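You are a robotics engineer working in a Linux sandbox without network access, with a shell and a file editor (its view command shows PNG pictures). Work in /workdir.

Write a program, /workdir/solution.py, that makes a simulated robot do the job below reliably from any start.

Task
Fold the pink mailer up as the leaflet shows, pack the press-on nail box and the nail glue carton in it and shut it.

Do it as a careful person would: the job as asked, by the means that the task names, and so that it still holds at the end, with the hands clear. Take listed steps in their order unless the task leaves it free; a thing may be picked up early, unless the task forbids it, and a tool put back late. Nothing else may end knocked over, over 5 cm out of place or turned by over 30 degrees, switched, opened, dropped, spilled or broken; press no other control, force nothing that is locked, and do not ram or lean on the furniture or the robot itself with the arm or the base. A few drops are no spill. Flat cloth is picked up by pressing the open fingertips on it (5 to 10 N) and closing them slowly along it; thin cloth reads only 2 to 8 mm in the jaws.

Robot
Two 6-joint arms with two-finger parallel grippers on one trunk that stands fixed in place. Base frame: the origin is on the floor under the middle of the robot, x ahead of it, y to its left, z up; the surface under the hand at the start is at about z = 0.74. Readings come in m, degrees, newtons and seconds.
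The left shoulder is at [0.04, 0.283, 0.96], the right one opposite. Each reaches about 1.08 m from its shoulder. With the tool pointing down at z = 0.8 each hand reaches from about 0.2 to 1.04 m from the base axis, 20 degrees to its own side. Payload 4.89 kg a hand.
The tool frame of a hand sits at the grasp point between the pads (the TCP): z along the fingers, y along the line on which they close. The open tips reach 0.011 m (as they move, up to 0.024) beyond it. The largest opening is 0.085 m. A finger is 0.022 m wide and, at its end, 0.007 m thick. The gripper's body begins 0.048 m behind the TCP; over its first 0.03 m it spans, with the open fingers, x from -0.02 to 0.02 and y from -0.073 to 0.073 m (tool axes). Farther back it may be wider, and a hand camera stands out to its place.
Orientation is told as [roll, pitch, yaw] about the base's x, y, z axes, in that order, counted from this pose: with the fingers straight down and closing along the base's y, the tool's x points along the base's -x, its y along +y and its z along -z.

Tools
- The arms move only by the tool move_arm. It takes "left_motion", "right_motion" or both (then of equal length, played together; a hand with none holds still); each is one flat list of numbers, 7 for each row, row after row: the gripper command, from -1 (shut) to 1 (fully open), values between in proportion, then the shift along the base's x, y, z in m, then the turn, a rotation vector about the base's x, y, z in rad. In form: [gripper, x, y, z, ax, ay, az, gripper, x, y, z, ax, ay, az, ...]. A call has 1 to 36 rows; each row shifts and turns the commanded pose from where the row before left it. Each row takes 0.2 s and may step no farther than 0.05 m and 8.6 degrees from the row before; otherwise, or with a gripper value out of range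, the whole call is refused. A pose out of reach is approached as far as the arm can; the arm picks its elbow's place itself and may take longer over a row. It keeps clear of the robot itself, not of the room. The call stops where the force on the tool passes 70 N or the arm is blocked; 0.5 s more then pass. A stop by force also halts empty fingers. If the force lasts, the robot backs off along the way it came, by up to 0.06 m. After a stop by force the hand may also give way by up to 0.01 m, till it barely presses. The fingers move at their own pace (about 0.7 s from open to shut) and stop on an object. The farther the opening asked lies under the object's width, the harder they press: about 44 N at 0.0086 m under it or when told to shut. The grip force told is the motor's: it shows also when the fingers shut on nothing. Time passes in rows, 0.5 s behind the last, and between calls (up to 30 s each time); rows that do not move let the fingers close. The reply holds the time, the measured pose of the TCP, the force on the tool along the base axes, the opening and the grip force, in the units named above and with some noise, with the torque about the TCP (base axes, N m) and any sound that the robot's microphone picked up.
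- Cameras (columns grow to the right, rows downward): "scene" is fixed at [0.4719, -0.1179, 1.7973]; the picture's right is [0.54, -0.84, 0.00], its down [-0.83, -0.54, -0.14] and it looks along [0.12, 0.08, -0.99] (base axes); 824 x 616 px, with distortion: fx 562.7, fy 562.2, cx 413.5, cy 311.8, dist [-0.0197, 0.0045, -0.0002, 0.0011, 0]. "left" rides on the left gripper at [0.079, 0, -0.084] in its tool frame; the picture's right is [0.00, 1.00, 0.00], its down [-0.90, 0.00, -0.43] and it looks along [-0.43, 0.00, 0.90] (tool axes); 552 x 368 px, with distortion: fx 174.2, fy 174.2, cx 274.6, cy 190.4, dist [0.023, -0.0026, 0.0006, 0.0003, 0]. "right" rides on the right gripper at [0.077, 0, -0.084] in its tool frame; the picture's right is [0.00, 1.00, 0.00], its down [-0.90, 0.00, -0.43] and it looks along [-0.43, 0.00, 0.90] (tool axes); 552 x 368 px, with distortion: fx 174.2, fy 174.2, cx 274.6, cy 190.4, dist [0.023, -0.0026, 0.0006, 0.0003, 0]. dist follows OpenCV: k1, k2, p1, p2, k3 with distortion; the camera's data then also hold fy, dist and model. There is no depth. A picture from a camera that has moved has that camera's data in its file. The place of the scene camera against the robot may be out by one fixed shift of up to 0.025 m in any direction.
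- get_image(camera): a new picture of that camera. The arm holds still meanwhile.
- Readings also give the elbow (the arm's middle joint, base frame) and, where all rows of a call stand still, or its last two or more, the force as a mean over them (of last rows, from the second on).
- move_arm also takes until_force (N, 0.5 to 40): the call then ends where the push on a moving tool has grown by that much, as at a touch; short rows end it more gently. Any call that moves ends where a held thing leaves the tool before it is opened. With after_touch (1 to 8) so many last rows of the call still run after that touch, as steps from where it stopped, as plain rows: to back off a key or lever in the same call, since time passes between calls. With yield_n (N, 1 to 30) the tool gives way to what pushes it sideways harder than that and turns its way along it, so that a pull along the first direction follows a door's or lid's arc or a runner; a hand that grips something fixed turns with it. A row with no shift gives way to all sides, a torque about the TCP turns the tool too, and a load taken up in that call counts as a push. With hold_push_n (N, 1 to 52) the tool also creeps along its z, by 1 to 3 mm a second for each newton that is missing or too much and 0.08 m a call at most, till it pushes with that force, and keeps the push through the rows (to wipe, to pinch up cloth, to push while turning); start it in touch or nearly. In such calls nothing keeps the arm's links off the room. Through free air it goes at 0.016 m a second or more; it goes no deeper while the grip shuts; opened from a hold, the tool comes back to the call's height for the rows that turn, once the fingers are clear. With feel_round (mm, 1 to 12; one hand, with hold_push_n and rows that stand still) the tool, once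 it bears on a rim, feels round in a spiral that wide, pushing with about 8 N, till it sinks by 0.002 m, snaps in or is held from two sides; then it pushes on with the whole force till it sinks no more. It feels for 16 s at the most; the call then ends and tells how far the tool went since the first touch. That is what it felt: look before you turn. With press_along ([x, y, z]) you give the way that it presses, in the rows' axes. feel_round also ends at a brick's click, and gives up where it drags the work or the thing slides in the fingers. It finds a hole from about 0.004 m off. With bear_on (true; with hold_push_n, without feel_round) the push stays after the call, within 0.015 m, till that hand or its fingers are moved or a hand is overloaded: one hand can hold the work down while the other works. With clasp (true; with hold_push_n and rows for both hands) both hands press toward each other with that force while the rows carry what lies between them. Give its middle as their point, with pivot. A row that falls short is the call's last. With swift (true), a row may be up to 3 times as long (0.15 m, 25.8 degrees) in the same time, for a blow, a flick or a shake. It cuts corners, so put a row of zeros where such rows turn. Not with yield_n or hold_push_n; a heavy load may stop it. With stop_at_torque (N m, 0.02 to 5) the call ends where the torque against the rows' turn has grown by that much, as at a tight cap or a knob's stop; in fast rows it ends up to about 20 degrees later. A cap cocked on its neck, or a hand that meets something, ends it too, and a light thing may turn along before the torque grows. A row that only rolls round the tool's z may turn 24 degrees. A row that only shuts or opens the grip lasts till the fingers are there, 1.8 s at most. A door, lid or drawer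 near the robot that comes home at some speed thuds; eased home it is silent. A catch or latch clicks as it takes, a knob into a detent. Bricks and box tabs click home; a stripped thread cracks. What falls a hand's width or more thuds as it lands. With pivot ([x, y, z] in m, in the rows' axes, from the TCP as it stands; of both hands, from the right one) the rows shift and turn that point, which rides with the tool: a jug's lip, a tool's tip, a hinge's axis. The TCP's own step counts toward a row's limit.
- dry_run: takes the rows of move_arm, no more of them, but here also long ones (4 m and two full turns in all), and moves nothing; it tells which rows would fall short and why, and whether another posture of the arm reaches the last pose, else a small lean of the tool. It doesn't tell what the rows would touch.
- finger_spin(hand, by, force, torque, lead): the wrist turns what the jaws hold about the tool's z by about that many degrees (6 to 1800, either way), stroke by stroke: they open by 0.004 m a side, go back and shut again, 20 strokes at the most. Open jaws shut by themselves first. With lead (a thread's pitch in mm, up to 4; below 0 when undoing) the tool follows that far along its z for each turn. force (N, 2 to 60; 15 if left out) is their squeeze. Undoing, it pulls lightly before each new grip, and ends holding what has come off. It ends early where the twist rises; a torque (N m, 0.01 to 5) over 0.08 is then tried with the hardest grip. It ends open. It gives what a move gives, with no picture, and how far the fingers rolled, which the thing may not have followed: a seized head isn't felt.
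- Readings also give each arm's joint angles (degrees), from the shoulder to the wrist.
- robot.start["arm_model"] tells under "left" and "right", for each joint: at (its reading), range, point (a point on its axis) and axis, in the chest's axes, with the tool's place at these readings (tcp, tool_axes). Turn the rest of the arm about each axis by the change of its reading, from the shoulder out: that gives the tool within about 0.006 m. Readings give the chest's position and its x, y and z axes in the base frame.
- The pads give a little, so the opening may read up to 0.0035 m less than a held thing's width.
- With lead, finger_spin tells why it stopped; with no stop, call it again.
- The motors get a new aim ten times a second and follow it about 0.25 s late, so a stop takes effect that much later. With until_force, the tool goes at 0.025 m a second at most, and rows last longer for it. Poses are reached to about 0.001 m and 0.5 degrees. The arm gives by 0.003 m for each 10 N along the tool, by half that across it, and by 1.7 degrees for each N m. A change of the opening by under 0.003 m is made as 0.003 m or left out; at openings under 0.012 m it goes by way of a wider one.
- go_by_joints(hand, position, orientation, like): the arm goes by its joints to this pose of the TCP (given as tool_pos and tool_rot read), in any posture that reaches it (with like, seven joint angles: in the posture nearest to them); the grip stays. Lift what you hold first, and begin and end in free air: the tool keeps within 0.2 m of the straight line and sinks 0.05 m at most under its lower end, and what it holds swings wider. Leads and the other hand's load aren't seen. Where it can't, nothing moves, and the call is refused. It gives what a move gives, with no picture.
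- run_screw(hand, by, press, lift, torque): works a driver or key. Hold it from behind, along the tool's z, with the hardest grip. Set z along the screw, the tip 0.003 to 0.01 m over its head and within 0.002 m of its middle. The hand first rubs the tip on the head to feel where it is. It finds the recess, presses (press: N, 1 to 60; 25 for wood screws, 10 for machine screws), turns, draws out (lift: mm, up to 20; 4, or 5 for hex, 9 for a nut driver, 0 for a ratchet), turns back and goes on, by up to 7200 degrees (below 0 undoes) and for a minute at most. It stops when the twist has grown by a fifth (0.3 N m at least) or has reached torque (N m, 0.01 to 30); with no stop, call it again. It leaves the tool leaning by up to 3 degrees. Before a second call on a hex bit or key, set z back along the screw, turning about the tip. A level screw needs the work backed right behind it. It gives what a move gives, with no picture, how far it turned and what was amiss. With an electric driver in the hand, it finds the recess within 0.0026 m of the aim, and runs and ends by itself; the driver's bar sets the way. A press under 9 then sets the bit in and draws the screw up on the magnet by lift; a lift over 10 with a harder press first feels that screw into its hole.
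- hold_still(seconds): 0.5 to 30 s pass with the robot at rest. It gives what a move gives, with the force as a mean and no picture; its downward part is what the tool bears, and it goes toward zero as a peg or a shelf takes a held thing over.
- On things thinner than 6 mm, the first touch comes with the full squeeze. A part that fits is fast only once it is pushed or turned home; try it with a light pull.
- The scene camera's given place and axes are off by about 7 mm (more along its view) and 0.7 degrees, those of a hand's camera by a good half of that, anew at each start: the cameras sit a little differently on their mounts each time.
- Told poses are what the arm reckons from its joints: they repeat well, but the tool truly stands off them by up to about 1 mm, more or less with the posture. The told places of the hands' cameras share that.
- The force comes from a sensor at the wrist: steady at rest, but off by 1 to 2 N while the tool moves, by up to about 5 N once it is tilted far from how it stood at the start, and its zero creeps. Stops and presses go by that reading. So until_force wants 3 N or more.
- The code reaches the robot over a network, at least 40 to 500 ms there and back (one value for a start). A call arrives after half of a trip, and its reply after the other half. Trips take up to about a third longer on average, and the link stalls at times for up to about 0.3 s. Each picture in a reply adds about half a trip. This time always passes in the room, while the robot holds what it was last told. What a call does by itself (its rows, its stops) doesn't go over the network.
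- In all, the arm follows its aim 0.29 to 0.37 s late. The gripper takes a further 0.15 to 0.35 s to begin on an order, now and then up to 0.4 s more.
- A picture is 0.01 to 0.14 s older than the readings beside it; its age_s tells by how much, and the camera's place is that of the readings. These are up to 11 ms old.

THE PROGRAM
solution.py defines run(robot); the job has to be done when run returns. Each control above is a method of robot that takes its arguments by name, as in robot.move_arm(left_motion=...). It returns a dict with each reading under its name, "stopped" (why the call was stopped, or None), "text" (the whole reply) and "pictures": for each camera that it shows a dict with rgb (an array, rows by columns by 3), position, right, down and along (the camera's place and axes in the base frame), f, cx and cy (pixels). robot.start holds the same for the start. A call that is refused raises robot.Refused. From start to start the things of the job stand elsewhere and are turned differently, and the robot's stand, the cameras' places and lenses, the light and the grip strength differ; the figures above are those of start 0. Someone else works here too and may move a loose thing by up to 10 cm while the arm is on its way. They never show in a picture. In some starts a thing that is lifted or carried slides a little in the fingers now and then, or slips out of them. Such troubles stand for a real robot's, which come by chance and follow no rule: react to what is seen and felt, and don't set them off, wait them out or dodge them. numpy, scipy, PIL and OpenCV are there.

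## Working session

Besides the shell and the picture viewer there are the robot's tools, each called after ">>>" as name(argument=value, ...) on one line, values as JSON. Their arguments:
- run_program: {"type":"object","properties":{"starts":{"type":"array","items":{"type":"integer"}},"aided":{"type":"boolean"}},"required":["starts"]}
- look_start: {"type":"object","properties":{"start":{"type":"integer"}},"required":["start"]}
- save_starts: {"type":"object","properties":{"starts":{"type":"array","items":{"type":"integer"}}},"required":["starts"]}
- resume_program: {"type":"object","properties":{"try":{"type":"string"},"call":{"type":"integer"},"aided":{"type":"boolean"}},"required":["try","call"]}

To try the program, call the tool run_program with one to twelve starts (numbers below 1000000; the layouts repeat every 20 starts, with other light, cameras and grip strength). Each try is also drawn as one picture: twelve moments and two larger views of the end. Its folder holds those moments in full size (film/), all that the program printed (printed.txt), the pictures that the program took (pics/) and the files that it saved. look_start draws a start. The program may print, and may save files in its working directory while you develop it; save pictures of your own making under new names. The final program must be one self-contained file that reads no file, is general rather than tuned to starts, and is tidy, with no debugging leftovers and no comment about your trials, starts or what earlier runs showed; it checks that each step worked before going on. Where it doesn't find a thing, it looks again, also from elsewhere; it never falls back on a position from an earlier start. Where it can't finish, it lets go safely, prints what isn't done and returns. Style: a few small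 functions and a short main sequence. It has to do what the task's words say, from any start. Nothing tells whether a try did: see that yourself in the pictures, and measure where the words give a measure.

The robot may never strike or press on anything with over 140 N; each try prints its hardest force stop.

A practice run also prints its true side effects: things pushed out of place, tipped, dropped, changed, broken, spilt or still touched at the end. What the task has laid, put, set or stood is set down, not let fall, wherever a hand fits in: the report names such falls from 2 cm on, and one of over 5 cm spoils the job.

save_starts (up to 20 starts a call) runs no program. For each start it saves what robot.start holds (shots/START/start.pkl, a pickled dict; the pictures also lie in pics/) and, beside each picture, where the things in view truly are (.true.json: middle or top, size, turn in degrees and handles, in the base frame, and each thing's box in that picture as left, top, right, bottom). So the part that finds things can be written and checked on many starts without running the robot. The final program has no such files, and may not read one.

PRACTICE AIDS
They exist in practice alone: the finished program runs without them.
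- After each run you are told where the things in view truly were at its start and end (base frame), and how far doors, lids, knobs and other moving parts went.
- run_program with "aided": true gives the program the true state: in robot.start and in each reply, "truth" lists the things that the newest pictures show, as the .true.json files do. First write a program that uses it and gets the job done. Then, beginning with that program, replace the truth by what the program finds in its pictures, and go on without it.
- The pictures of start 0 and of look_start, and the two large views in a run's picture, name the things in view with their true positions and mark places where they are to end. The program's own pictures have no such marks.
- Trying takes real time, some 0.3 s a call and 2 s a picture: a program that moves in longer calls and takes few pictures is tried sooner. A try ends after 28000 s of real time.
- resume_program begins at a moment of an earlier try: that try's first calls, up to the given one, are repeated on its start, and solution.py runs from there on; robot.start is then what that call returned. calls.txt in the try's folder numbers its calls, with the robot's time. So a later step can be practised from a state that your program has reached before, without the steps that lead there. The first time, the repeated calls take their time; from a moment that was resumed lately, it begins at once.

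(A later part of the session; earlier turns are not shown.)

```bash
cd /workdir; for s in 1 2 3 6 8; do echo "=== $s"; grep -vE '^[0-9]+ ' runs/032_start$s/trace.txt | grep -v mounts | cut -c1-150; done
```

```text
=== 1
  good1 span550 z17 s1.49 [-118.0, 236.0, -31.0] err -2 -10 -2 z16 tilt0
  good-1 span550 z17 s1.00 [250.0, 277.0, 85.0] err -2 -2 +0 z16 tilt0
survey c9 p6 t11 506,-15,-32 q0.97 [-0.3 -2.4 +0.2]
 lift 22 level 0.1
 lift 27 level -0.9
 lift 32 level -0.9
 STOP 54 raise_front:491 stopped in row 6 (right hand): the held thing left the tool; the commanded pose is now the
raise_front c59 p8 t92 510,-18,-32 q0.97 [-0.6 -2.0 -0.4]
 lift 22 level -0.8
 lift 42 level -0.5
raise_front c98 p10 t157 513,-20,-32 q0.95 [-0.9 -2.8 -0.5] F51
raise_back. c108 p11 t184 477,-63,-24 q0.94 [-0.5 -2.8 -0.4] B3
raise_back c119 p13 t207 478,-62,-23 q0.92 [-1.1 -2.9 -0.5] B59
centre c126 p15 t222 489,-64,-1 q0.94 [-1.1 -2.3 -0.5] B56
bend_front c136 p17 t244 490,-64,-1 q0.92 [-1.1 -2.8 +0.0] F67
fold_ears1 c146 p19 t274 489,-64,-1 q0.91 [-0.8 -2.1 -0.3] B51 lFE82 lBE83
fold_ears-1 c156 p21 t302 489,-63,-1 q0.91 [-0.6 -2.2 -0.5] rFE81 rBE78
roll_side-1. c165 p22 t324 490,-63,-2 q0.90 [-0.3 -2.5 -0.7] rO38
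roll_side-1 c182 p24 t370 CLICK 495,-64,-3 q0.92 [-0.4 -2.6 +0.0] F88 B87 lFE83/77 rFE91 rBE90 rO90 rT83 rI98
roll_side1 c204 p26 t428 CLICK 495,-64,-3 q0.87 [+0.0 -2.9 -0.4] F92 lFE87 lBE90 lO86 lT82 lI98
lean_lid c210 p28 t446 496,-64,-4 q0.88 [-0.1 -2.2 -0.8] L-11
  good-1 span520 z17 s1.26 [97.0, 310.0, -68.0] err -1 -3 +2 z16 tilt0
  good-1 span130 z17 s1.29 [97.0, 311.0, -67.0] err -1 -4 +0 z16 tilt0
  good-1 span30 z86 s1.09 [0.0, 41.0, -17.0] err -6 +9 +18 z86 tilt12
  good-1 span70 z20 s0.78 [14.0, 64.0, 1.0] err +4 -12 -0 z20 tilt0
pack-1 c226 p34 t475 496,-66,-4 q0.86 [-0.3 -2.2 -0.8]
  good1 span520 z17 s1.78 [16.0, 326.0, -58.0] err -0 -3 -0 z16 tilt0
  good1 span130 z17 s2.01 [14.0, 329.0, -58.0] err -1 -0 -0 z16 tilt0
  good1 span30 z94 s1.50 [-2.0, 30.0, 89.0] err +0 +6 -0 z90 tilt1
  good1 span70 z20 s1.54 [5.0, 14.0, -89.0] err +3 -3 +2 z28 tilt10
pack1 c242 p40 t503 500,-67,-5 q0.86 [-0.6 -1.7 -0.1]
fold_wing1 c250 p42 t527 504,-66,-5 q0.85 [-0.4 -1.9 -0.4] lW95
fold_wing-1 c258 p44 t549 506,-65,-6 q0.82 [-0.2 -2.1 -0.3] rW92
 search q0.60
shut. c267 p45 t580 510,-65,-9 q0.60 [+3.8 -2.0 -2.9] B93 L1 tuck55
shut c276 p47 t604 510,-66,-8 q0.79 [+0.7 -2.2 -0.8] L98/91 tuck82
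The mailer is folded, packed and shut.
=== 2
  good1 span550 z17 s1.75 [72.0, 390.0, -63.0] err +0 -4 -1 z16 tilt0
  good-1 span550 z17 s1.03 [61.0, 261.0, 24.0] err +0 +17 +0 z16 tilt0
survey c9 p6 t11 452,-51,-2 q0.96 [+0.6 -0.9 -0.1]
 lift 20 level -0.8
 lift 32 level -0.9
 lift 27 level -0.7
 STOP 54 raise_front:491 stopped in row 6 (right hand): the held thing left the tool; the commanded pose is now the
raise_front c59 p8 t90 458,-51,-3 q0.95 [+0.3 -1.7 +0.1]
 lift 20 level -1.6
 lift 22 level -1.2
 lift 18 level -1.0
 STOP 100 raise_front:491 stopped in row 6 (right hand): the held thing left the tool; the commanded pose is now the
raise_front c105 p10 t164 464,-50,-4 q0.95 [-0.1 -1.2 -0.6]
 lift 22 level -0.9
 lift 42 level -0.1
 STOP 141 raise_front:491 stopped in row 6 (right hand): the held thing left the tool; the commanded pose is now the
raise_front c146 p12 t230 469,-50,-4 q0.95 [+1.0 -1.1 +0.1] F47
raise_back. c156 p13 t254 426,5,-24 q0.96 [+0.5 -1.1 -0.1]
raise_back c166 p15 t276 426,6,-23 q0.92 [-0.2 -1.5 -0.0] B59
centre c173 p17 t291 490,4,-0 q0.93 [+1.0 -1.8 -0.2] B56
bend_front c184 p19 t313 491,4,0 q0.90 [+0.1 -1.1 +0.3] F67
fold_ears-1 c194 p21 t342 490,4,0 q0.88 [+1.3 -1.0 +0.1] B50 rFE81 rBE78
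fold_ears1 c204 p23 t370 490,3,-0 q0.92 [+0.8 -1.8 -0.2] lFE82 lBE79
roll_side1. c213 p24 t392 488,2,-0 q0.92 [-0.1 -2.0 -0.4] lO37
roll_side1 c230 p26 t447 CLICK 490,-1,0 q0.94 [-0.1 -1.4 -0.6] F88 B87 lFE91 lBE90 lO88 lT83 lI98
roll_side-1 c252 p28 t507 CLICK 489,-1,0 q0.93 [+1.1 -1.4 +0.2] rFE91 rBE90 rO89 rT83 rI98
lean_lid c258 p30 t524 488,-2,-0 q0.93 [+0.8 -1.1 -0.0] L-11
  good-1 span520 z17 s1.31 [30.0, 338.0, 24.0] err -1 -2 +0 z16 tilt0
  good-1 span130 z17 s1.37 [29.0, 337.0, 24.0] err -2 -1 +0 z16 tilt0
  good-1 span30 z86 s0.38 None 
  good-1 span70 z20 s0.95 [5.0, 53.0, -3.0] err +1 -2 +3 z20 tilt0
pack-1 c274 p36 t549 488,-2,-0 q0.92 [+0.9 -1.0 -0.1]
  good1 span520 z17 s1.90 [43.0, 335.0, -61.0] err +1 -1 +0 z16 tilt0
  good1 span130 z17 s1.81 [77.0, 379.0, -64.0] err +1 -2 -2 z16 tilt0
  good1 span130 z17 s2.18 [84.0, 389.0, -64.0] err -0 +0 -0 z16 tilt0
  good1 span30 z94 s1.53 [-5.0, 27.0, -90.0] err -1 +5 +0 z90 tilt0
  good1 span70 z20 s1.65 [2.0, 17.0, -88.0] err +4 -1 +2 z28 tilt10
pack1 c292 p43 t580 490,-2,-1 q0.93 [+0.1 -1.1 -0.6]
fold_wing1 c300 p45 t601 491,-2,-1 q0.93 [+1.0 -1.5 -0.6] lW90
fold_wing-1 c308 p47 t623 491,-2,-1 q0.92 [+0.5 -1.2 +0.1] rW90
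shut. c317 p48 t652 492,-2,-1 q0.91 [-0.4 -1.4 +0.3] B89 L5 tuck56 lT83/94 lI98/87
shut c326 p50 t676 492,-2,-1 q0.93 [+0.4 -1.4 +0.2] L98/91 tuck88
The mailer is folded, packed and shut.
=== 3
  good1 span550 z17 s1.58 [81.0, 344.0, 42.0] err -3 -2 +0 z16 tilt0
  good-1 span550 z17 s1.05 [56.0, 278.0, 9.0] err -2 +18 -1 z16 tilt0
survey c9 p6 t10 555,-53,-1 q0.96 [-0.4 +0.4 +0.0]
 lift 22 level -1.4
 lift 22 level -0.4
 lift 32 level 0.0
 STOP 56 raise_front:491 stopped in row 6 (right hand): the held thing left the tool; the commanded pose is now the
raise_front c61 p8 t90 562,-52,-1 q0.95 [-0.4 +0.2 -0.1]
 lift 22 level -2.0
 lift 42 level -2.2
 STOP 98 raise_front:491 stopped in row 6 (right hand): the held thing left the tool; the commanded pose is now the
raise_front c103 p10 t156 569,-52,-1 q0.95 [+0.1 -0.0 -0.2] F8
 lift 42 level -1.5
raise_front c128 p12 t197 572,-52,-1 q0.95 [+0.3 -0.1 -0.2] F48
raise_back. c138 p13 t221 528,-24,-24 q0.94 [-1.2 +1.7 +0.4]
raise_back c148 p15 t243 530,-24,-22 q0.92 [+0.5 -0.4 -0.2] B59
centre c155 p17 t257 490,-27,0 q0.93 [-0.4 +0.7 +0.2] B56
bend_front c165 p19 t279 490,-27,-0 q0.91 [+0.1 +0.1 -0.1] F68
fold_ears1 c175 p21 t306 490,-27,0 q0.91 [-0.2 +0.3 +0.2] B50 lFE81 lBE80
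fold_ears-1 c185 p23 t333 491,-27,0 q0.91 [-0.5 +0.4 +0.3] rFE82 rBE78
roll_side-1. c194 p24 t354 491,-26,0 q0.94 [-0.3 +0.8 +0.1] rO38
 STOP 201 lock_side:663 stopped in row 12 (right hand): the held thing left the tool; the commanded pose is now th
roll_side-1 c214 p26 t405 CLICK 496,-22,-1 q0.94 [+0.3 +0.9 +0.7] F88 B88 rFE91 rBE90 rO89 rT83 rI98
roll_side1 c236 p28 t462 CLICK 497,-22,-1 q0.93 [-0.3 +1.1 -0.0] F92 lFE90 lBE90 lO89 lT83 lI98
lean_lid c242 p30 t479 497,-22,-1 q0.93 [+0.1 +0.2 +0.1] L-12
  good-1 span520 z17 s1.34 [114.0, 332.0, 8.0] err +0 +0 -1 z16 tilt0
  good-1 span130 z17 s1.37 [113.0, 332.0, 8.0] err -1 +0 -1 z16 tilt0
  good-1 span30 z86 s0.55 None 
  good-1 span70 z20 s1.09 [4.0, 50.0, -1.0] err +1 +0 +1 z20 tilt0
pack-1 c258 p36 t503 497,-22,-1 q0.92 [-0.1 +0.3 +0.1]
  good1 span520 z17 s1.68 [129.0, 311.0, 43.0] err -1 +1 +0 z16 tilt0
  good1 span130 z17 s1.72 [127.0, 310.0, 44.0] err -3 +0 +2 z16 tilt0
  good1 span30 z94 s1.33 [-0.0, 24.0, 88.0] err +1 +3 -1 z94 tilt0
  good1 span70 z20 s1.56 [-0.0, 22.0, 89.0] err -1 +1 -2 z20 tilt0
pack1 c274 p42 t532 502,-21,-2 q0.95 [+0.2 -0.1 -0.0]
fold_wing1 c282 p44 t553 504,-21,-2 q0.92 [+0.4 +0.8 +0.0] lW89
fold_wing-1 c290 p46 t575 507,-21,-2 q0.94 [+0.1 +1.0 +0.0] rW90
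shut. c299 p47 t604 507,-21,-2 q0.89 [-0.8 +0.9 +0.4] L2 tuck57 lT83/93 lI98/88
shut c308 p49 t629 507,-21,-2 q0.94 [+0.0 +0.3 +0.1] L99/91 tuck88
The mailer is folded, packed and shut.
=== 6
  good1 span550 z17 s1.82 [90.0, 361.0, 82.0] err -1 -2 -0 z16 tilt0
  good-1 span550 z17 s1.18 [4.0, 305.0, -78.0] err +2 +17 +2 z16 tilt0
survey c9 p6 t9 426,-23,4 q0.96 [-0.0 -0.6 +0.3]
 lift 22 level -1.0
 lift 42 level -0.5
raise_front c48 p8 t68 431,-23,5 q0.95 [+0.4 -1.2 -0.4] F46
raise_back. c58 p9 t91 405,8,-24 q0.94 [-0.4 +0.1 +0.1]
raise_back c68 p11 t111 404,9,-23 q0.91 [+0.3 -1.1 -0.3] B58
centre c75 p13 t125 488,7,0 q0.91 [+0.2 -1.1 +0.2]
bend_front c86 p15 t147 489,7,0 q0.89 [+0.2 -0.4 +0.4] F66 B55
fold_ears-1 c96 p17 t174 489,7,0 q0.87 [+0.4 -0.4 +0.4] B52 rFE81 rBE75
fold_ears1 c106 p19 t201 490,7,0 q0.88 [-0.4 -1.3 +0.4] lFE82 lBE80
roll_side1. c115 p20 t221 489,5,0 q0.92 [-0.4 -1.6 +0.4] lO37
roll_side1 c136 p22 t267 CLICK 490,1,2 q0.94 [+0.5 -1.3 -0.4] F87 B87 lFE91 lBE90 lO88 lT83 lI98
roll_side-1 c162 p24 t330 CLICK 492,1,2 q0.92 [-0.0 -0.8 -0.5] rFE91 rBE90 rO89 rT83 rI98
lean_lid c168 p26 t347 494,1,2 q0.90 [-0.3 -1.4 -0.4] L-10
  good-1 span520 z17 s1.35 [-54.0, 347.0, -79.0] err -1 -2 +0 z16 tilt0
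  good-1 span130 z17 s1.16 [-53.0, 348.0, -79.0] err -0 -3 +0 z16 tilt0
  good-1 span30 z86 s0.36 None 
  good-1 span70 z20 s0.86 [2.0, 51.0, -1.0] err -3 -0 +2 z20 tilt0
pack-1 c184 p32 t372 494,1,2 q0.91 [-0.2 -1.2 -0.5]
  good1 span520 z17 s1.81 [9.0, 343.0, 84.0] err -0 -0 -0 z16 tilt0
  good1 span130 z17 s1.96 [9.0, 343.0, 84.0] err -0 -0 -0 z16 tilt0
  good1 span30 z94 s1.69 [-2.0, 21.0, 90.0] err -0 +1 -0 z94 tilt0
  good1 span70 z20 s1.76 [1.0, 22.0, 87.0] err +1 -0 -2 z20 tilt0
pack1 c200 p38 t401 498,2,0 q0.90 [-0.1 -0.8 +0.2]
fold_wing1 c208 p40 t421 498,2,0 q0.91 [-0.1 -1.0 +0.2] tuck-3 lW89
fold_wing-1 c216 p42 t442 499,2,0 q0.91 [-0.2 -0.8 +0.1] rW90
shut. c226 p43 t473 500,3,-0 q0.90 [+0.7 -0.4 -0.3] B90 L3 tuck57
shut c235 p45 t496 499,2,-0 q0.95 [-0.6 -0.7 -0.0] L95 tuck82
The mailer is folded, packed and shut.
=== 8
  good1 span550 z17 s1.68 [3.0, 319.0, -20.0] err -1 -4 -0 z16 tilt0
  good-1 span550 z17 s1.10 [95.0, 367.0, -2.0] err -1 +17 -2 z16 tilt0
survey c9 p6 t10 513,83,-13 q0.97 [-0.5 -0.5 -0.2]
 lift 22 level 0.3
 lift 42 level -0.2
raise_front c50 p8 t77 517,83,-13 q0.97 [-0.7 -0.9 +0.5] F12
 lift 42 level 0.3
raise_front c75 p10 t120 520,83,-14 q0.96 [-0.7 -0.2 +0.4] F49
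raise_back. c85 p11 t146 484,48,24 q0.94 [-0.5 -1.4 -0.0]
raise_back c95 p13 t169 486,46,22 q0.94 [-0.5 -0.8 +0.2] B59
centre c102 p15 t184 488,50,0 q0.96 [+0.2 -0.4 +0.1] B56
bend_front c112 p17 t206 489,49,1 q0.93 [+0.1 -0.9 -0.4] F68
fold_ears-1 c122 p19 t235 487,49,0 q0.94 [+0.3 -0.9 +0.5] B50 rFE80 rBE78
fold_ears1 c132 p21 t263 486,50,1 q0.94 [-0.1 -0.1 +0.5] lFE83 lBE79
roll_side1. c141 p22 t284 484,50,1 q0.93 [-0.0 -1.1 -0.1] lO37
 STOP 148 lock_side:663 stopped in row 10 (left hand): the held thing left the tool; the commanded pose is now the
roll_side1 c173 p24 t369 484,49,2 q0.78 [-0.0 -0.6 -0.3] F89/83 B82 lFE84/89 lBE80/90 lO90 lT36/78 lI72/101
 STOP 185 lock_side:663 stopped in row 13 (right hand): the held thing left the tool; the commanded pose is now th
roll_side-1 c199 p26 t437 CLICK 484,50,2 q0.93 [-0.3 -0.8 -0.2] B86 rFE90 rBE90 rO90 rT83 rI98
lean_lid c205 p28 t454 483,50,2 q0.95 [+0.3 -0.9 -0.2] L-8
  good-1 span520 z17 s1.29 [41.0, 361.0, 11.0] err -1 +0 +1 z16 tilt0
  good-1 span130 z17 s1.35 [39.0, 360.0, 11.0] err -3 +1 +1 z16 tilt0
  good-1 span30 z86 s0.54 None 
  good-1 span70 z20 s1.07 [6.0, 50.0, 0.0] err +0 +0 -0 z20 tilt0
pack-1 c221 p34 t480 483,50,2 q0.93 [+0.5 -1.1 -0.1] F89 lBE83/90
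  good1 span520 z17 s1.85 [116.0, 344.0, -33.0] err -1 -1 -0 z16 tilt0
  good1 span130 z17 s2.00 [115.0, 346.0, -32.0] err -2 +1 +1 z16 tilt0
  good1 span30 z94 s1.34 [-4.0, 23.0, -89.0] err -0 +2 +1 z94 tilt0
  good1 span70 z20 s1.59 [-4.0, 19.0, 90.0] err -2 -1 -0 z20 tilt0
pack1 c237 p40 t507 483,50,2 q0.95 [+0.3 -0.5 -0.3]
fold_wing1 c245 p42 t529 482,50,2 q0.95 [+0.2 -0.1 -0.1] lW89
fold_wing-1 c253 p44 t551 481,50,2 q0.94 [+0.2 -0.0 -0.2] rW89
shut. c263 p45 t582 481,49,2 q0.93 [-0.7 -0.9 -0.4] B89 L5 tuck56 rT83 rI98
shut c272 p47 t606 482,50,2 q0.92 [-0.4 -0.2 -0.2] L100/91 tuck88
The mailer is folded, packed and shut.
```

```bash
cd /workdir; for s in 10 12 14 15; do echo "=== $s"; grep -vE '^[0-9]+ ' runs/032_start$s/trace.txt | grep -v mounts | cut -c1-150; done
```

```text
=== 10
  good1 span550 z17 s1.64 [-43.0, 335.0, 51.0] err -2 -1 +1 z16 tilt0
  good-1 span550 z17 s0.96 [149.0, 262.0, -42.0] err -4 +20 +2 z16 tilt0
survey c9 p6 t10 535,-61,-22 q0.97 [+0.6 -0.3 -0.0]
 lift 22 level -0.0
 lift 27 level 0.1
 lift 32 level 0.3
 STOP 55 raise_front:491 stopped in row 6 (right hand): the held thing left the tool; the commanded pose is now the
raise_front c60 p8 t96 542,-63,-22 q0.96 [+1.0 +0.3 -0.1]
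 lift 22 level -0.9
 lift 32 level -1.2
 lift 38 level -1.3
 STOP 109 raise_front:491 stopped in row 6 (right hand): the held thing left the tool; the commanded pose is now the
raise_front c114 p10 t185 549,-65,-22 q0.96 [+1.2 -0.1 -0.2] F3
 lift 22 level -0.5
 lift 42 level -0.6
raise_front c153 p12 t252 553,-66,-22 q0.96 [+1.6 -0.2 +0.6] F50
raise_back. c163 p13 t278 508,-41,-24 q0.94 [+0.9 +1.4 -0.3]
raise_back c173 p15 t302 510,-41,-23 q0.93 [+1.5 +0.3 +0.7] B59
centre c180 p17 t317 490,-43,-0 q0.94 [+1.7 +0.3 -0.1]
bend_front c191 p19 t340 490,-43,-0 q0.92 [+1.3 +0.5 -0.2] F69 B56
fold_ears1 c201 p21 t369 490,-42,0 q0.93 [+0.9 -0.2 +0.1] B50 lFE82 lBE82
fold_ears-1 c211 p23 t399 491,-42,0 q0.94 [+1.5 -0.1 +0.1] rFE80 rBE78
roll_side-1. c220 p24 t421 493,-41,0 q0.96 [+0.9 +0.6 +0.0] rO38
roll_side-1 c237 p26 t471 CLICK 498,-36,-3 q0.94 [+1.0 +0.6 +0.4] F86 B87 rFE91 rBE90 rO89 rT83 rI98
roll_side1 c263 p28 t539 CLICK 497,-36,-2 q0.92 [+1.3 +0.6 +0.5] F90 lFE85/90 lBE90 lO89 lT83 lI98
lean_lid c269 p30 t556 498,-37,-3 q0.93 [+1.0 +0.5 +0.3] L-10
  good-1 span520 z17 s1.28 [89.0, 333.0, -19.0] err +1 +0 +0 z16 tilt0
  good-1 span130 z17 s1.37 [88.0, 334.0, -19.0] err -0 -1 +0 z16 tilt0
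  good-1 span30 z86 s0.46 None 
  good-1 span70 z20 s1.10 [2.0, 50.0, -1.0] err +1 +0 +0 z20 tilt0
pack-1 c285 p36 t582 498,-36,-3 q0.93 [+1.0 +0.5 +0.3]
  good1 span520 z17 s1.88 [122.0, 315.0, 28.0] err -0 +2 -0 z16 tilt0
  good1 span130 z17 s1.55 [83.0, 273.0, 28.0] err -0 +3 -0 z16 tilt0
  good1 span130 z17 s1.61 [63.0, 251.0, 28.0] err -0 +2 -2 z16 tilt0
  good1 span130 z17 s1.68 [62.0, 251.0, 30.0] err -1 +2 +0 z16 tilt0
  good1 span30 z94 s1.37 [-2.0, 23.0, 90.0] err +1 +2 +0 z92 tilt1
  good1 span70 z20 s1.61 [-0.0, 23.0, 88.0] err -0 +2 -2 z20 tilt0
pack1 c305 p44 t618 503,-36,-4 q0.94 [+1.6 +0.4 -0.1]
fold_wing1 c313 p46 t640 504,-35,-4 q0.92 [+0.9 -0.2 +0.1] lW91
fold_wing-1 c321 p48 t662 506,-35,-4 q0.93 [+1.0 +0.5 -0.2] rW89
shut. c331 p49 t693 507,-36,-4 q0.80 [+0.7 +1.2 +0.1] B89 L5 tuck55
shut c340 p51 t716 506,-37,-4 q0.94 [+1.4 +0.3 -0.1] L98/91 tuck88
The mailer is folded, packed and shut.
=== 12
  good1 span550 z17 s1.64 [163.0, 319.0, -28.0] err -2 -1 +0 z16 tilt0
  good-1 span550 z17 s1.07 [-37.0, 375.0, 84.0] err -3 +5 +2 z16 tilt0
survey c9 p6 t10 540,90,16 q0.96 [-0.2 +0.6 +0.5]
 lift 22 level -0.8
 lift 27 level -0.8
 lift 32 level -1.2
 STOP 55 raise_front:491 stopped in row 6 (left hand): the held thing left the tool; the commanded pose is now the 
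raise_front c60 p8 t93 546,91,16 q0.97 [-0.1 +0.7 -0.1]
 lift 22 level -1.8
 lift 42 level -1.1
 STOP 95 raise_front:491 stopped in row 6 (left hand): the held thing left the tool; the commanded pose is now the 
raise_front c100 p10 t160 550,92,16 q0.96 [+0.0 +0.6 +0.0] F49
raise_back. c110 p11 t185 513,80,25 q0.95 [+0.6 +0.1 +0.7]
raise_back c120 p13 t208 512,80,24 q0.94 [+0.2 +0.6 +0.3] B59
centre c127 p15 t223 491,80,0 q0.95 [+0.6 +1.2 +0.0]
bend_front c137 p17 t244 492,79,0 q0.92 [+0.7 +0.5 +0.5] F67
fold_ears-1 c147 p19 t272 491,80,0 q0.91 [+0.5 +0.5 +0.3] B51 rFE82 rBE77
fold_ears1 c157 p21 t300 492,80,0 q0.92 [+0.9 +0.9 +0.3] lFE81 lBE79
roll_side1. c166 p22 t322 493,79,0 q0.93 [+0.6 -0.0 +0.4] lO36
roll_side1 c183 p24 t374 CLICK 495,81,1 q0.94 [+0.7 +1.7 +0.1] F92 B87 lFE90 lBE90 lO89 lT83 lI98 rFE82/75 rBE76
roll_side-1 c205 p26 t436 CLICK 496,80,1 q0.93 [+0.6 +1.3 -0.3] rFE91 rBE90 rO89 rT83 rI98
lean_lid c211 p28 t453 496,80,0 q0.95 [-0.3 +0.8 +0.3] L-11
  good-1 span520 z17 s1.30 [110.0, 367.0, 68.0] err +1 -0 +2 z16 tilt0
  good-1 span130 z17 s1.36 [110.0, 364.0, 69.0] err +1 +3 +0 z16 tilt0
  good-1 span30 z86 s0.55 None 
  good-1 span70 z20 s1.05 [7.0, 51.0, -1.0] err +3 +1 +2 z20 tilt0
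pack-1 c227 p34 t481 496,80,0 q0.94 [-0.2 +1.1 +0.3]
  good1 span520 z17 s1.88 [113.0, 363.0, -12.0] err -0 +1 +0 z16 tilt0
  good1 span130 z17 s1.94 [78.0, 409.0, -14.0] err +2 -1 +0 z18 tilt0
  good1 span130 z17 s1.95 [68.0, 421.0, -14.0] err -1 +2 +0 z16 tilt0
  good1 span30 z94 s1.21 [-2.0, 27.0, 90.0] err -0 +4 +0 z94 tilt0
  good1 span70 z20 s1.48 [-1.0, 21.0, 88.0] err -1 +2 -0 z20 tilt0
pack1 c245 p41 t511 500,81,-1 q0.95 [+0.7 +1.1 -0.0] F89
fold_wing1 c253 p43 t532 501,81,-1 q0.95 [+0.6 +1.0 -0.3] lW90
fold_wing-1 c261 p45 t554 504,82,-2 q0.94 [+0.7 +1.5 +0.3] rW90
shut. c270 p46 t583 503,81,-1 q0.92 [-0.1 +0.4 -0.4] B90 L3 tuck58
shut c279 p48 t607 503,81,-1 q0.94 [+0.3 +0.4 -0.4] L96/91 tuck81
The mailer is folded, packed and shut.
=== 14
  good1 span550 z17 s1.47 [-26.0, 298.0, 40.0] err -3 -4 -0 z16 tilt0
  good-1 span550 z17 s1.06 [151.0, 237.0, -41.0] err -9 +13 +0 z16 tilt0
survey c9 p6 t10 563,69,-19 q0.96 [-0.1 +0.1 +0.1]
 lift 22 level -0.1
 lift 42 level 0.2
 STOP 44 raise_front:491 stopped in row 6 (right hand): the held thing left the tool; the commanded pose is now the
raise_front c49 p8 t76 568,68,-19 q0.96 [-0.4 +0.1 -0.2] F12
 lift 42 level -0.7
 STOP 71 raise_front:491 stopped in row 6 (right hand): the held thing left the tool; the commanded pose is now the
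raise_front c76 p10 t123 571,67,-19 q0.96 [-1.2 +0.3 -0.2] F48
raise_back. c86 p11 t149 535,72,25 q0.94 [-0.3 -0.1 -0.4]
raise_back c96 p13 t171 535,71,24 q0.93 [-0.2 +0.1 -0.1] B59
centre c103 p15 t185 497,74,0 q0.95 [-0.4 -0.1 +0.2] B56
bend_front c113 p17 t208 498,74,1 q0.95 [-0.2 -0.4 -0.3] F67
fold_ears-1 c123 p19 t237 496,74,0 q0.94 [-0.9 -0.3 +0.3] B50 rFE81 rBE78
fold_ears1 c133 p21 t265 496,74,0 q0.95 [-0.2 -0.2 +0.1] lFE83 lBE80
roll_side1. c142 p22 t287 495,74,0 q0.95 [-1.4 -0.0 +0.3] lO37
roll_side1 c167 p24 t360 498,78,-0 q0.91 [-0.8 -0.4 -0.3] B58 lO47 lT30/39 lI76/68 rFE81/74 rBE77
roll_side1 c186 p26 t411 CLICK 504,79,0 q0.94 [+0.2 -0.1 -0.6] F89 B88 lFE91 lBE90 lO89 lT83/78 lI98 rFE81/70
 STOP 198 lock_side:663 stopped in row 13 (right hand): the held thing left the tool; the commanded pose is now th
roll_side-1 c209 p28 t470 CLICK 504,75,0 q0.94 [-0.4 +0.2 +0.1] rFE91 rBE90 rO88 rT83 rI98
lean_lid c215 p30 t487 502,75,-0 q0.93 [-0.5 +0.5 -0.3] L-11
  good-1 span520 z17 s1.32 [128.0, 295.0, -21.0] err -2 -0 +0 z16 tilt0
  good-1 span130 z17 s1.37 [127.0, 295.0, -21.0] err -3 -0 +0 z16 tilt0
  good-1 span30 z86 s0.55 None 
  good-1 span70 z20 s1.10 [4.0, 50.0, -0.0] err +0 +1 +0 z20 tilt0
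pack-1 c231 p36 t511 502,75,-0 q0.94 [-0.6 +0.5 -0.4]
  good1 span520 z17 s1.75 [135.0, 285.0, 20.0] err -1 -0 -0 z16 tilt0
  good1 span130 z17 s1.73 [133.0, 285.0, 20.0] err -3 -0 -0 z16 tilt0
 STOP 238 put_in:806 stopped in row 4 (left hand): the held thing left the tool; the commanded pose is now the 
pack: the press-on nail box is not in the jaws
pack1 c243 p40 t531 THUD 503,74,-0 q0.95 [-0.4 +0.4 -0.4]
  good1 span520 z17 s1.78 [122.0, 274.0, 9.0] err -0 -1 +0 z16 tilt0
  good1 span130 z17 s1.78 [120.0, 274.0, 9.0] err -2 -1 +0 z16 tilt0
  good1 span30 z94 s1.03 [-3.0, 27.0, -87.0] err -0 +7 +4 z88 tilt2
  good1 span70 z20 s1.34 [3.0, 16.0, -88.0] err +2 -1 +2 z28 tilt10
pack1 c259 p46 t561 506,73,-1 q0.94 [-0.7 +0.0 -0.5]
fold_wing1 c267 p48 t583 506,73,-2 q0.94 [-0.8 +0.2 -0.6] lW91
fold_wing-1 c275 p50 t604 507,73,-2 q0.94 [-0.1 +0.2 -0.8] rW89
shut. c284 p51 t633 507,72,-2 q0.91 [-0.4 -0.8 -0.7] L4 tuck57
shut c293 p53 t656 507,73,-2 q0.93 [-0.4 -0.2 -0.6] L99/91 tuck88
The mailer is folded, packed and shut.
=== 15
  good1 span550 z17 s1.70 [151.0, 286.0, 44.0] err +1 -4 +0 z16 tilt0
  good-1 span550 z17 s1.03 [-45.0, 296.0, -62.0] err -7 +2 +6 z16 tilt0
survey c9 p6 t12 538,-11,9 q0.97 [-0.1 -0.9 +0.0]
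 lift 22 level -0.8
 lift 42 level -0.8
 STOP 45 raise_front:491 stopped in row 6 (left hand): the held thing left the tool; the commanded pose is now the 
raise_front c50 p8 t87 543,-11,9 q0.97 [+0.1 -1.9 -0.1] F7
 lift 42 level -0.9
raise_front c75 p10 t135 546,-11,9 q0.96 [-0.2 -1.7 -0.1] F49
raise_back. c85 p11 t163 512,3,-24 q0.95 [-0.1 -1.6 -0.4]
raise_back c95 p13 t189 512,4,-24 q0.93 [-0.3 -2.0 -0.7] B60
centre c102 p15 t204 490,4,0 q0.94 [+0.4 -1.4 +0.1] B56
bend_front c112 p17 t229 491,3,0 q0.92 [+0.5 -1.8 -0.6] F67
fold_ears-1 c122 p19 t258 491,3,-0 q0.92 [+0.4 -1.4 -0.0] B52 rFE81 rBE76
fold_ears1 c132 p21 t289 491,3,-0 q0.95 [+0.4 -1.3 -0.3] lFE82 lBE81
roll_side1. c141 p22 t313 491,2,-0 q0.95 [-1.1 -1.8 -0.4] lO37
roll_side1 c157 p24 t353 CLICK 492,-4,0 q0.93 [+0.2 -2.0 +0.0] F87 B86 lFE90 lBE90 lO88 lT83 lI98
 STOP 169 lock_side:663 stopped in row 13 (right hand): the held thing left the tool; the commanded pose is now th
roll_side-1 c182 p26 t422 CLICK 492,-3,-0 q0.93 [-0.1 -2.2 -0.2] rFE91 rBE90 rO89 rT83 rI98
lean_lid c188 p28 t440 491,-3,-1 q0.92 [+0.0 -1.5 -0.7] L-11
  good-1 span520 z17 s1.31 [52.0, 299.0, -65.0] err -1 -2 +0 z16 tilt0
  good-1 span130 z17 s1.37 [53.0, 300.0, -64.0] err +0 -3 -1 z16 tilt0
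  good-1 span30 z86 s0.48 None 
  good-1 span70 z20 s1.14 [5.0, 54.0, -1.0] err -1 -1 +1 z20 tilt0
pack-1 c204 p34 t472 491,-5,-1 q0.93 [+0.0 -1.7 -0.8]
  good1 span520 z17 s1.89 [151.0, 313.0, 53.0] err +1 -2 +0 z16 tilt0
  good1 span130 z17 s1.85 [151.0, 313.0, 52.0] err +1 -2 -1 z16 tilt0
  good1 span30 z94 s1.19 [-4.0, 24.0, -88.0] err -1 +2 +0 z94 tilt0
  good1 span70 z20 s1.56 [-0.0, 20.0, 88.0] err +0 -2 +0 z20 tilt0
pack1 c220 p40 t505 494,-4,-1 q0.94 [-0.1 -1.2 -0.1]
fold_wing1 c228 p42 t529 495,-4,-1 q0.94 [-0.2 -2.1 -0.3] lW89
fold_wing-1 c236 p44 t552 496,-3,-2 q0.93 [-0.1 -1.0 -0.8] rW91
shut. c245 p45 t583 496,-2,-2 q0.89 [-0.3 -0.3 -0.6] B89 L5 tuck57 lT83/95 lI98/86
shut c254 p47 t610 496,-2,-2 q0.95 [-0.1 -1.5 -0.8] L99/91 tuck88
The mailer is folded, packed and shut.
```

```bash
cd /workdir; for s in 10 ; do echo "=== $s"; sed -n '5,175p' runs/032_start$s/trace.txt | cut -c1-100 | sed -E 's/lift_front/lf/; s/ o[0-9.]+ g[0-9]+//g' | awk '{printf "%s ;; ", $0; if (NR%3==0) print ""}'; done
```

```text
=== 10
  good-1 span550 z17 s0.96 [149.0, 262.0, -42.0] err -4 +20 +2 z16 tilt0 ;; survey c9 p6 t10 535,-61,-22 q0.97 [+0.6 -0.3 -0.0] ;;  mounts [-0.3, 0.7, 4.4, -0.4, -0.2, -0.5, 1.2, 2.8, -4.1, -0.3, -0.2, 0.0] ;; 
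10 raise_front:484 t15.3 | F[0,1,1] | F[1,-2,1] ;; 11 pin:438 t17.0 | F[0,0,1] | F[1,-2,0] ;; 12 pin:445 t19.1 | F[0,0,1] | F[-5,3,31] ;; 
13 pin:445 t20.4 | F[0,1,1] | F[-9,2,39] ;; 14 lf:460 t23.1 | F[0,0,0] | F[-9,2,39] ;; 15 lf:462 t25.4 | F[-2,-1,7] | F[-8,2,39] ;; 
16 lf:464 t26.5 | F[-1,-1,3] | F[-9,2,39] ;; 17 lf:467 t28.3 | F[-10,1,3] | F[-3,1,36] ;; 18 lf:467 t29.8 | F[-17,1,7] | F[1,0,34] ;; 
19 lf:469 t31.3 | F[-13,0,1] | F[0,0,35] ;; 20 lf:469 t32.8 | F[-13,0,0] | F[0,0,34] ;; 21 lf:469 t34.2 | F[-13,0,-1] | F[0,0,35] ;; 
22 lf:469 t35.7 | F[-13,2,-1] | F[1,0,35] ;; 23 lf:469 t37.2 | F[-15,1,-1] | F[1,0,34] ;; 24 lf:469 t38.7 | F[-12,2,-1] | F[1,0,34] ;; 
25 lf:469 t40.1 | F[-14,0,-2] | F[2,0,34] ;; 26 lf:469 t41.6 | F[-1,0,0] | F[1,0,35] ;; 27 lf:472 t43.1 | F[0,0,0] | F[1,0,34] ;; 
 lift 22 level -0.0 ;; 28 lf:460 t44.8 | F[0,0,0] | F[1,0,35] ;; 29 lf:462 t47.0 | F[-1,1,7] | F[2,0,35] ;; 
30 lf:464 t48.1 | F[-1,0,0] | F[1,0,35] ;; 31 lf:467 t50.0 | F[-6,1,2] | F[1,0,34] ;; 32 lf:467 t51.5 | F[-17,1,5] | F[4,0,32] ;; 
33 lf:469 t52.9 | F[-14,0,1] | F[4,0,33] ;; 34 lf:469 t54.4 | F[-16,0,0] | F[4,0,32] ;; 35 lf:469 t55.9 | F[-15,0,0] | F[4,0,32] ;; 
36 lf:469 t57.4 | F[-17,0,0] | F[5,0,32] ;; 37 lf:469 t58.8 | F[-17,1,0] | F[5,0,32] ;; 38 lf:469 t60.3 | F[0,0,0] | F[6,-1,32] ;; 
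39 lf:472 t61.8 | F[0,0,-1] | F[6,0,32] ;;  lift 27 level 0.1 ;; 40 lf:460 t63.5 | F[-1,1,0] | F[6,0,32] ;; 
41 lf:462 t65.7 | F[-1,1,7] | F[6,0,32] ;; 42 lf:464 t66.8 | F[0,0,1] | F[6,0,32] ;; 43 lf:467 t68.7 | F[0,1,1] | F[6,0,32] ;; 
44 lf:467 t70.2 | F[-10,0,3] | F[6,0,32] ;; 45 lf:467 t71.6 | F[-17,2,5] | F[7,0,31] ;; 46 lf:469 t73.1 | F[-16,2,2] | F[6,0,31] ;; 
47 lf:469 t74.6 | F[-17,-1,0] | F[6,0,31] ;; 48 lf:469 t76.1 | F[-17,-1,0] | F[6,0,31] ;; 49 lf:469 t77.5 | F[-19,1,0] | F[7,0,31] ;; 
50 lf:469 t79.0 | F[-20,0,0] | F[7,0,31] ;; 51 lf:469 t80.5 | F[-20,0,0] | F[8,0,31] ;; 52 lf:469 t82.0 | F[-1,0,0] | F[8,0,31] ;; 
53 lf:472 t83.5 | F[0,0,-1] | F[8,0,31] ;;  lift 32 level 0.3 ;; 54 raise_front:490 t86.9 | F[-2,0,0] | F[8,0,31] ;; 
55 raise_front:491 t88.8 | F[-1,0,0] | F[1,-2,0] stopped in row 6 (right hand): th ;;  STOP 55 raise_front:491 stopped in row 6 (right hand): the held thing left the tool; the commanded  ;; 56 raise_front:491 t89.8 | F[-1,0,0] | F[1,-2,0] ;; 
57 raise_front:492 t92.1 | F[0,0,0] | F[0,0,0] ;; 58 views_from:391 t95.7 | F[-1,0,0] | F[0,-1,0] ;; raise_front c60 p8 t96 542,-63,-22 q0.96 [+1.0 +0.3 -0.1] ;; 
61 raise_front:484 t101.0 | F[-1,0,0] | F[2,-2,1] ;; 62 pin:438 t102.7 | F[-1,0,0] | F[1,-2,1] ;; 63 pin:445 t105.0 | F[-1,0,0] | F[-6,4,31] ;; 
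64 pin:445 t106.4 | F[-1,0,0] | F[-9,3,39] ;; 65 lf:460 t108.3 | F[0,0,0] | F[-10,3,39] ;; 66 lf:462 t110.6 | F[-1,-1,4] | F[-9,3,39] ;; 
67 lf:464 t111.7 | F[1,0,2] | F[-9,3,39] ;; 68 lf:467 t113.5 | F[-11,0,6] | F[-5,3,38] ;; 69 lf:467 t115.0 | F[-12,0,6] | F[-2,0,36] ;; 
70 lf:467 t116.5 | F[-17,1,8] | F[-1,0,36] ;; 71 lf:469 t118.0 | F[-13,1,1] | F[1,1,35] ;; 72 lf:469 t119.4 | F[-12,0,0] | F[1,0,35] ;; 
73 lf:469 t120.9 | F[-11,0,0] | F[1,0,35] ;; 74 lf:469 t122.4 | F[-11,0,0] | F[1,1,35] ;; 75 lf:469 t123.9 | F[-13,0,-1] | F[1,1,35] ;; 
76 lf:469 t125.3 | F[-13,0,-1] | F[1,1,35] ;; 77 lf:469 t126.8 | F[-13,0,-1] | F[1,0,35] ;; 78 lf:469 t128.3 | F[0,0,0] | F[1,1,35] ;; 
79 lf:472 t129.8 | F[0,0,0] | F[1,1,35] ;;  lift 22 level -0.9 ;; 80 lf:460 t131.4 | F[0,0,1] | F[1,1,35] ;; 
81 lf:462 t133.7 | F[-1,1,7] | F[1,1,35] ;; 82 lf:464 t134.8 | F[0,1,2] | F[1,1,35] ;; 83 lf:467 t136.7 | F[-2,1,3] | F[1,1,35] ;; 
84 lf:467 t138.2 | F[-16,3,7] | F[2,0,34] ;; 85 lf:469 t139.6 | F[-15,2,2] | F[2,1,35] ;; 86 lf:469 t141.1 | F[-16,0,1] | F[2,1,34] ;; 
87 lf:469 t142.6 | F[-16,1,-1] | F[3,0,34] ;; 88 lf:469 t144.0 | F[-16,0,0] | F[3,1,34] ;; 89 lf:469 t145.5 | F[-16,0,0] | F[4,1,33] ;; 
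90 lf:469 t147.0 | F[-17,1,-1] | F[5,0,33] ;; 91 lf:469 t148.5 | F[-1,0,0] | F[4,1,34] ;; 92 lf:472 t149.9 | F[0,0,0] | F[5,1,33] ;; 
 lift 32 level -1.2 ;; 93 lf:460 t151.6 | F[0,0,1] | F[4,1,33] ;; 94 lf:462 t153.9 | F[-4,-1,8] | F[4,1,33] ;; 
95 lf:464 t155.0 | F[-1,0,3] | F[4,1,33] ;; 96 lf:467 t156.8 | F[-3,0,3] | F[4,1,33] ;; 97 lf:467 t158.3 | F[-12,0,6] | F[5,1,33] ;; 
98 lf:467 t159.8 | F[-16,1,7] | F[5,1,32] ;; 99 lf:469 t161.3 | F[-16,-1,2] | F[5,1,32] ;; 100 lf:469 t162.8 | F[-17,1,0] | F[5,1,32] ;; 
101 lf:469 t164.2 | F[-17,1,0] | F[5,1,32] ;; 102 lf:469 t165.7 | F[-17,1,0] | F[5,1,32] ;; 103 lf:469 t167.2 | F[-17,-1,0] | F[5,1,32] ;; 
104 lf:469 t168.7 | F[-17,1,0] | F[7,0,31] ;; 105 lf:469 t170.2 | F[-18,1,2] | F[7,1,31] ;; 106 lf:469 t171.6 | F[-1,0,0] | F[6,1,31] ;; 
107 lf:472 t173.1 | F[0,0,0] | F[7,1,31] ;;  lift 38 level -1.3 ;; 108 raise_front:490 t176.6 | F[-1,0,0] | F[6,1,31] ;; 
109 raise_front:491 t178.4 | F[0,0,0] | F[1,-2,0] stopped in row 6 (right hand): t ;;  STOP 109 raise_front:491 stopped in row 6 (right hand): the held thing left the tool; the commanded ;; 110 raise_front:491 t179.5 | F[0,-1,0] | F[1,-2,0] ;; 
111 raise_front:492 t182.0 | F[0,0,0] | F[0,0,0] ;; 112 views_from:391 t184.7 | F[-1,0,0] | F[-1,-1,0] ;; raise_front c114 p10 t185 549,-65,-22 q0.96 [+1.2 -0.1 -0.2] F3 ;; 
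115 raise_front:484 t190.1 | F[0,0,0] | F[1,-2,0] ;; 116 pin:438 t191.8 | F[0,0,1] | F[2,-2,1] ;; 117 pin:445 t193.8 | F[-1,0,1] | F[-6,3,32] ;; 
118 pin:445 t195.1 | F[-1,0,1] | F[-8,5,40] ;; 119 lf:460 t197.9 | F[-1,0,1] | F[-8,4,40] ;; 120 lf:462 t200.2 | F[-1,2,10] | F[-7,4,40] ;; 
121 lf:464 t201.2 | F[1,1,3] | F[-8,4,40] ;; 122 lf:467 t203.1 | F[-12,1,4] | F[-1,1,37] ;; 123 lf:467 t204.6 | F[-15,2,6] | F[1,0,35] ;; 
124 lf:469 t206.1 | F[-13,1,0] | F[1,1,36] ;; 125 lf:469 t207.5 | F[-12,1,0] | F[1,1,36] ;; 126 lf:469 t209.0 | F[-12,1,0] | F[1,1,36] ;; 
127 lf:469 t210.5 | F[-12,0,0] | F[1,1,36] ;; 128 lf:469 t212.0 | F[-13,-1,0] | F[1,1,36] ;; 129 lf:469 t213.4 | F[-12,-1,-1] | F[1,1,36] ;; 
130 lf:469 t214.9 | F[-15,1,0] | F[1,1,36] ;; 131 lf:469 t216.4 | F[-16,2,0] | F[1,1,36] ;; 132 lf:472 t217.9 | F[0,0,0] | F[1,1,36] ;; 
 lift 22 level -0.5 ;; 133 lf:460 t219.6 | F[0,0,0] | F[1,1,36] ;; 134 lf:462 t221.8 | F[-1,2,7] | F[1,1,36] ;; 
135 lf:464 t222.9 | F[1,1,3] | F[1,1,36] ;; 136 lf:467 t224.8 | F[-10,1,3] | F[2,1,36] ;; 137 lf:467 t226.2 | F[-13,1,3] | F[2,1,36] ;; 
138 lf:469 t227.7 | F[-13,1,1] | F[2,1,35] ;; 139 lf:469 t229.2 | F[-13,3,0] | F[2,1,35] ;; 140 lf:469 t230.7 | F[-13,3,0] | F[2,1,35] ;; 
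141 lf:469 t232.2 | F[-14,2,0] | F[2,1,35] ;; 142 lf:469 t233.6 | F[-14,1,0] | F[2,1,35] ;; 143 lf:469 t235.2 | F[-16,1,1] | F[3,1,35] ;; 
144 lf:469 t236.7 | F[-16,2,3] | F[3,1,35] ;; 145 lf:469 t238.1 | F[-14,2,4] | F[3,1,35] ;; 146 lf:469 t239.6 | F[-15,2,6] | F[3,1,35] ;; 
147 lf:472 t241.1 | F[0,1,0] | F[2,1,35] ;;  lift 42 level -0.6 ;; 148 raise_front:490 t244.6 | F[-5,-1,3] | F[3,1,35] ;; 
149 raise_front:491 t246.7 | F[0,0,0] | F[2,-2,0] ;; 150 raise_front:492 t249.1 | F[0,1,0] | F[0,-1,0] ;; 151 views_from:391 t251.9 | F[-2,0,0] | F[-1,0,0] ;; 
raise_front c153 p12 t252 553,-66,-22 q0.96 [+1.6 -0.2 +0.6] F50 ;; 154 raise_back:545 t256.2 | F[-1,0,0] | F[0,-1,0] ;; 155 take_front:509 t261.9 | F[0,0,4] | F[-1,-1,0] ;; 
156 carry:521 t263.8 | F[-1,0,0] | F[-1,-1,0] ;; 157 carry:523 t265.5 | F[0,0,3] | F[0,-1,0] ;; 158 raise_back:547 t268.8 | F[-2,0,0] | F[-1,-2,0] ;; 
159 raise_back:550 t270.9 | F[-2,0,1] | F[0,-2,0] ;; 160 raise_back:551 t272.5 | F[-1,0,1] | F[0,-2,-1] ;; 161 leave_front:514 t275.2 | F[-1,0,0] | F[0,-2,0] ;; 
162 views_from:391 t277.9 | F[-1,0,1] | F[1,-2,0] ;; raise_back. c163 p13 t278 508,-41,-24 q0.94 [+0.9 +1.4 -0.3] ;; 164 raise_back:554 t280.4 | F[0,0,1] | F[0,-2,0] ;; 
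165 pin:438 t282.1 | F[-1,1,1] | F[0,-2,0] ;; 166 pin:445 t284.1 | F[-3,1,24] | F[0,-2,-1] ;; 167 pin:445 t285.4 | F[-4,1,31] | F[0,-2,-1] ;; 
168 raise_back:559 t290.9 | F[-6,2,29] | F[10,0,8] ;; 169 raise_back:560 t295.5 | F[-3,1,31] | F[0,-1,0] ;; 170 raise_back:561 t299.2 | F[-2,0,0] | F[0,-1,0] ;; 
```

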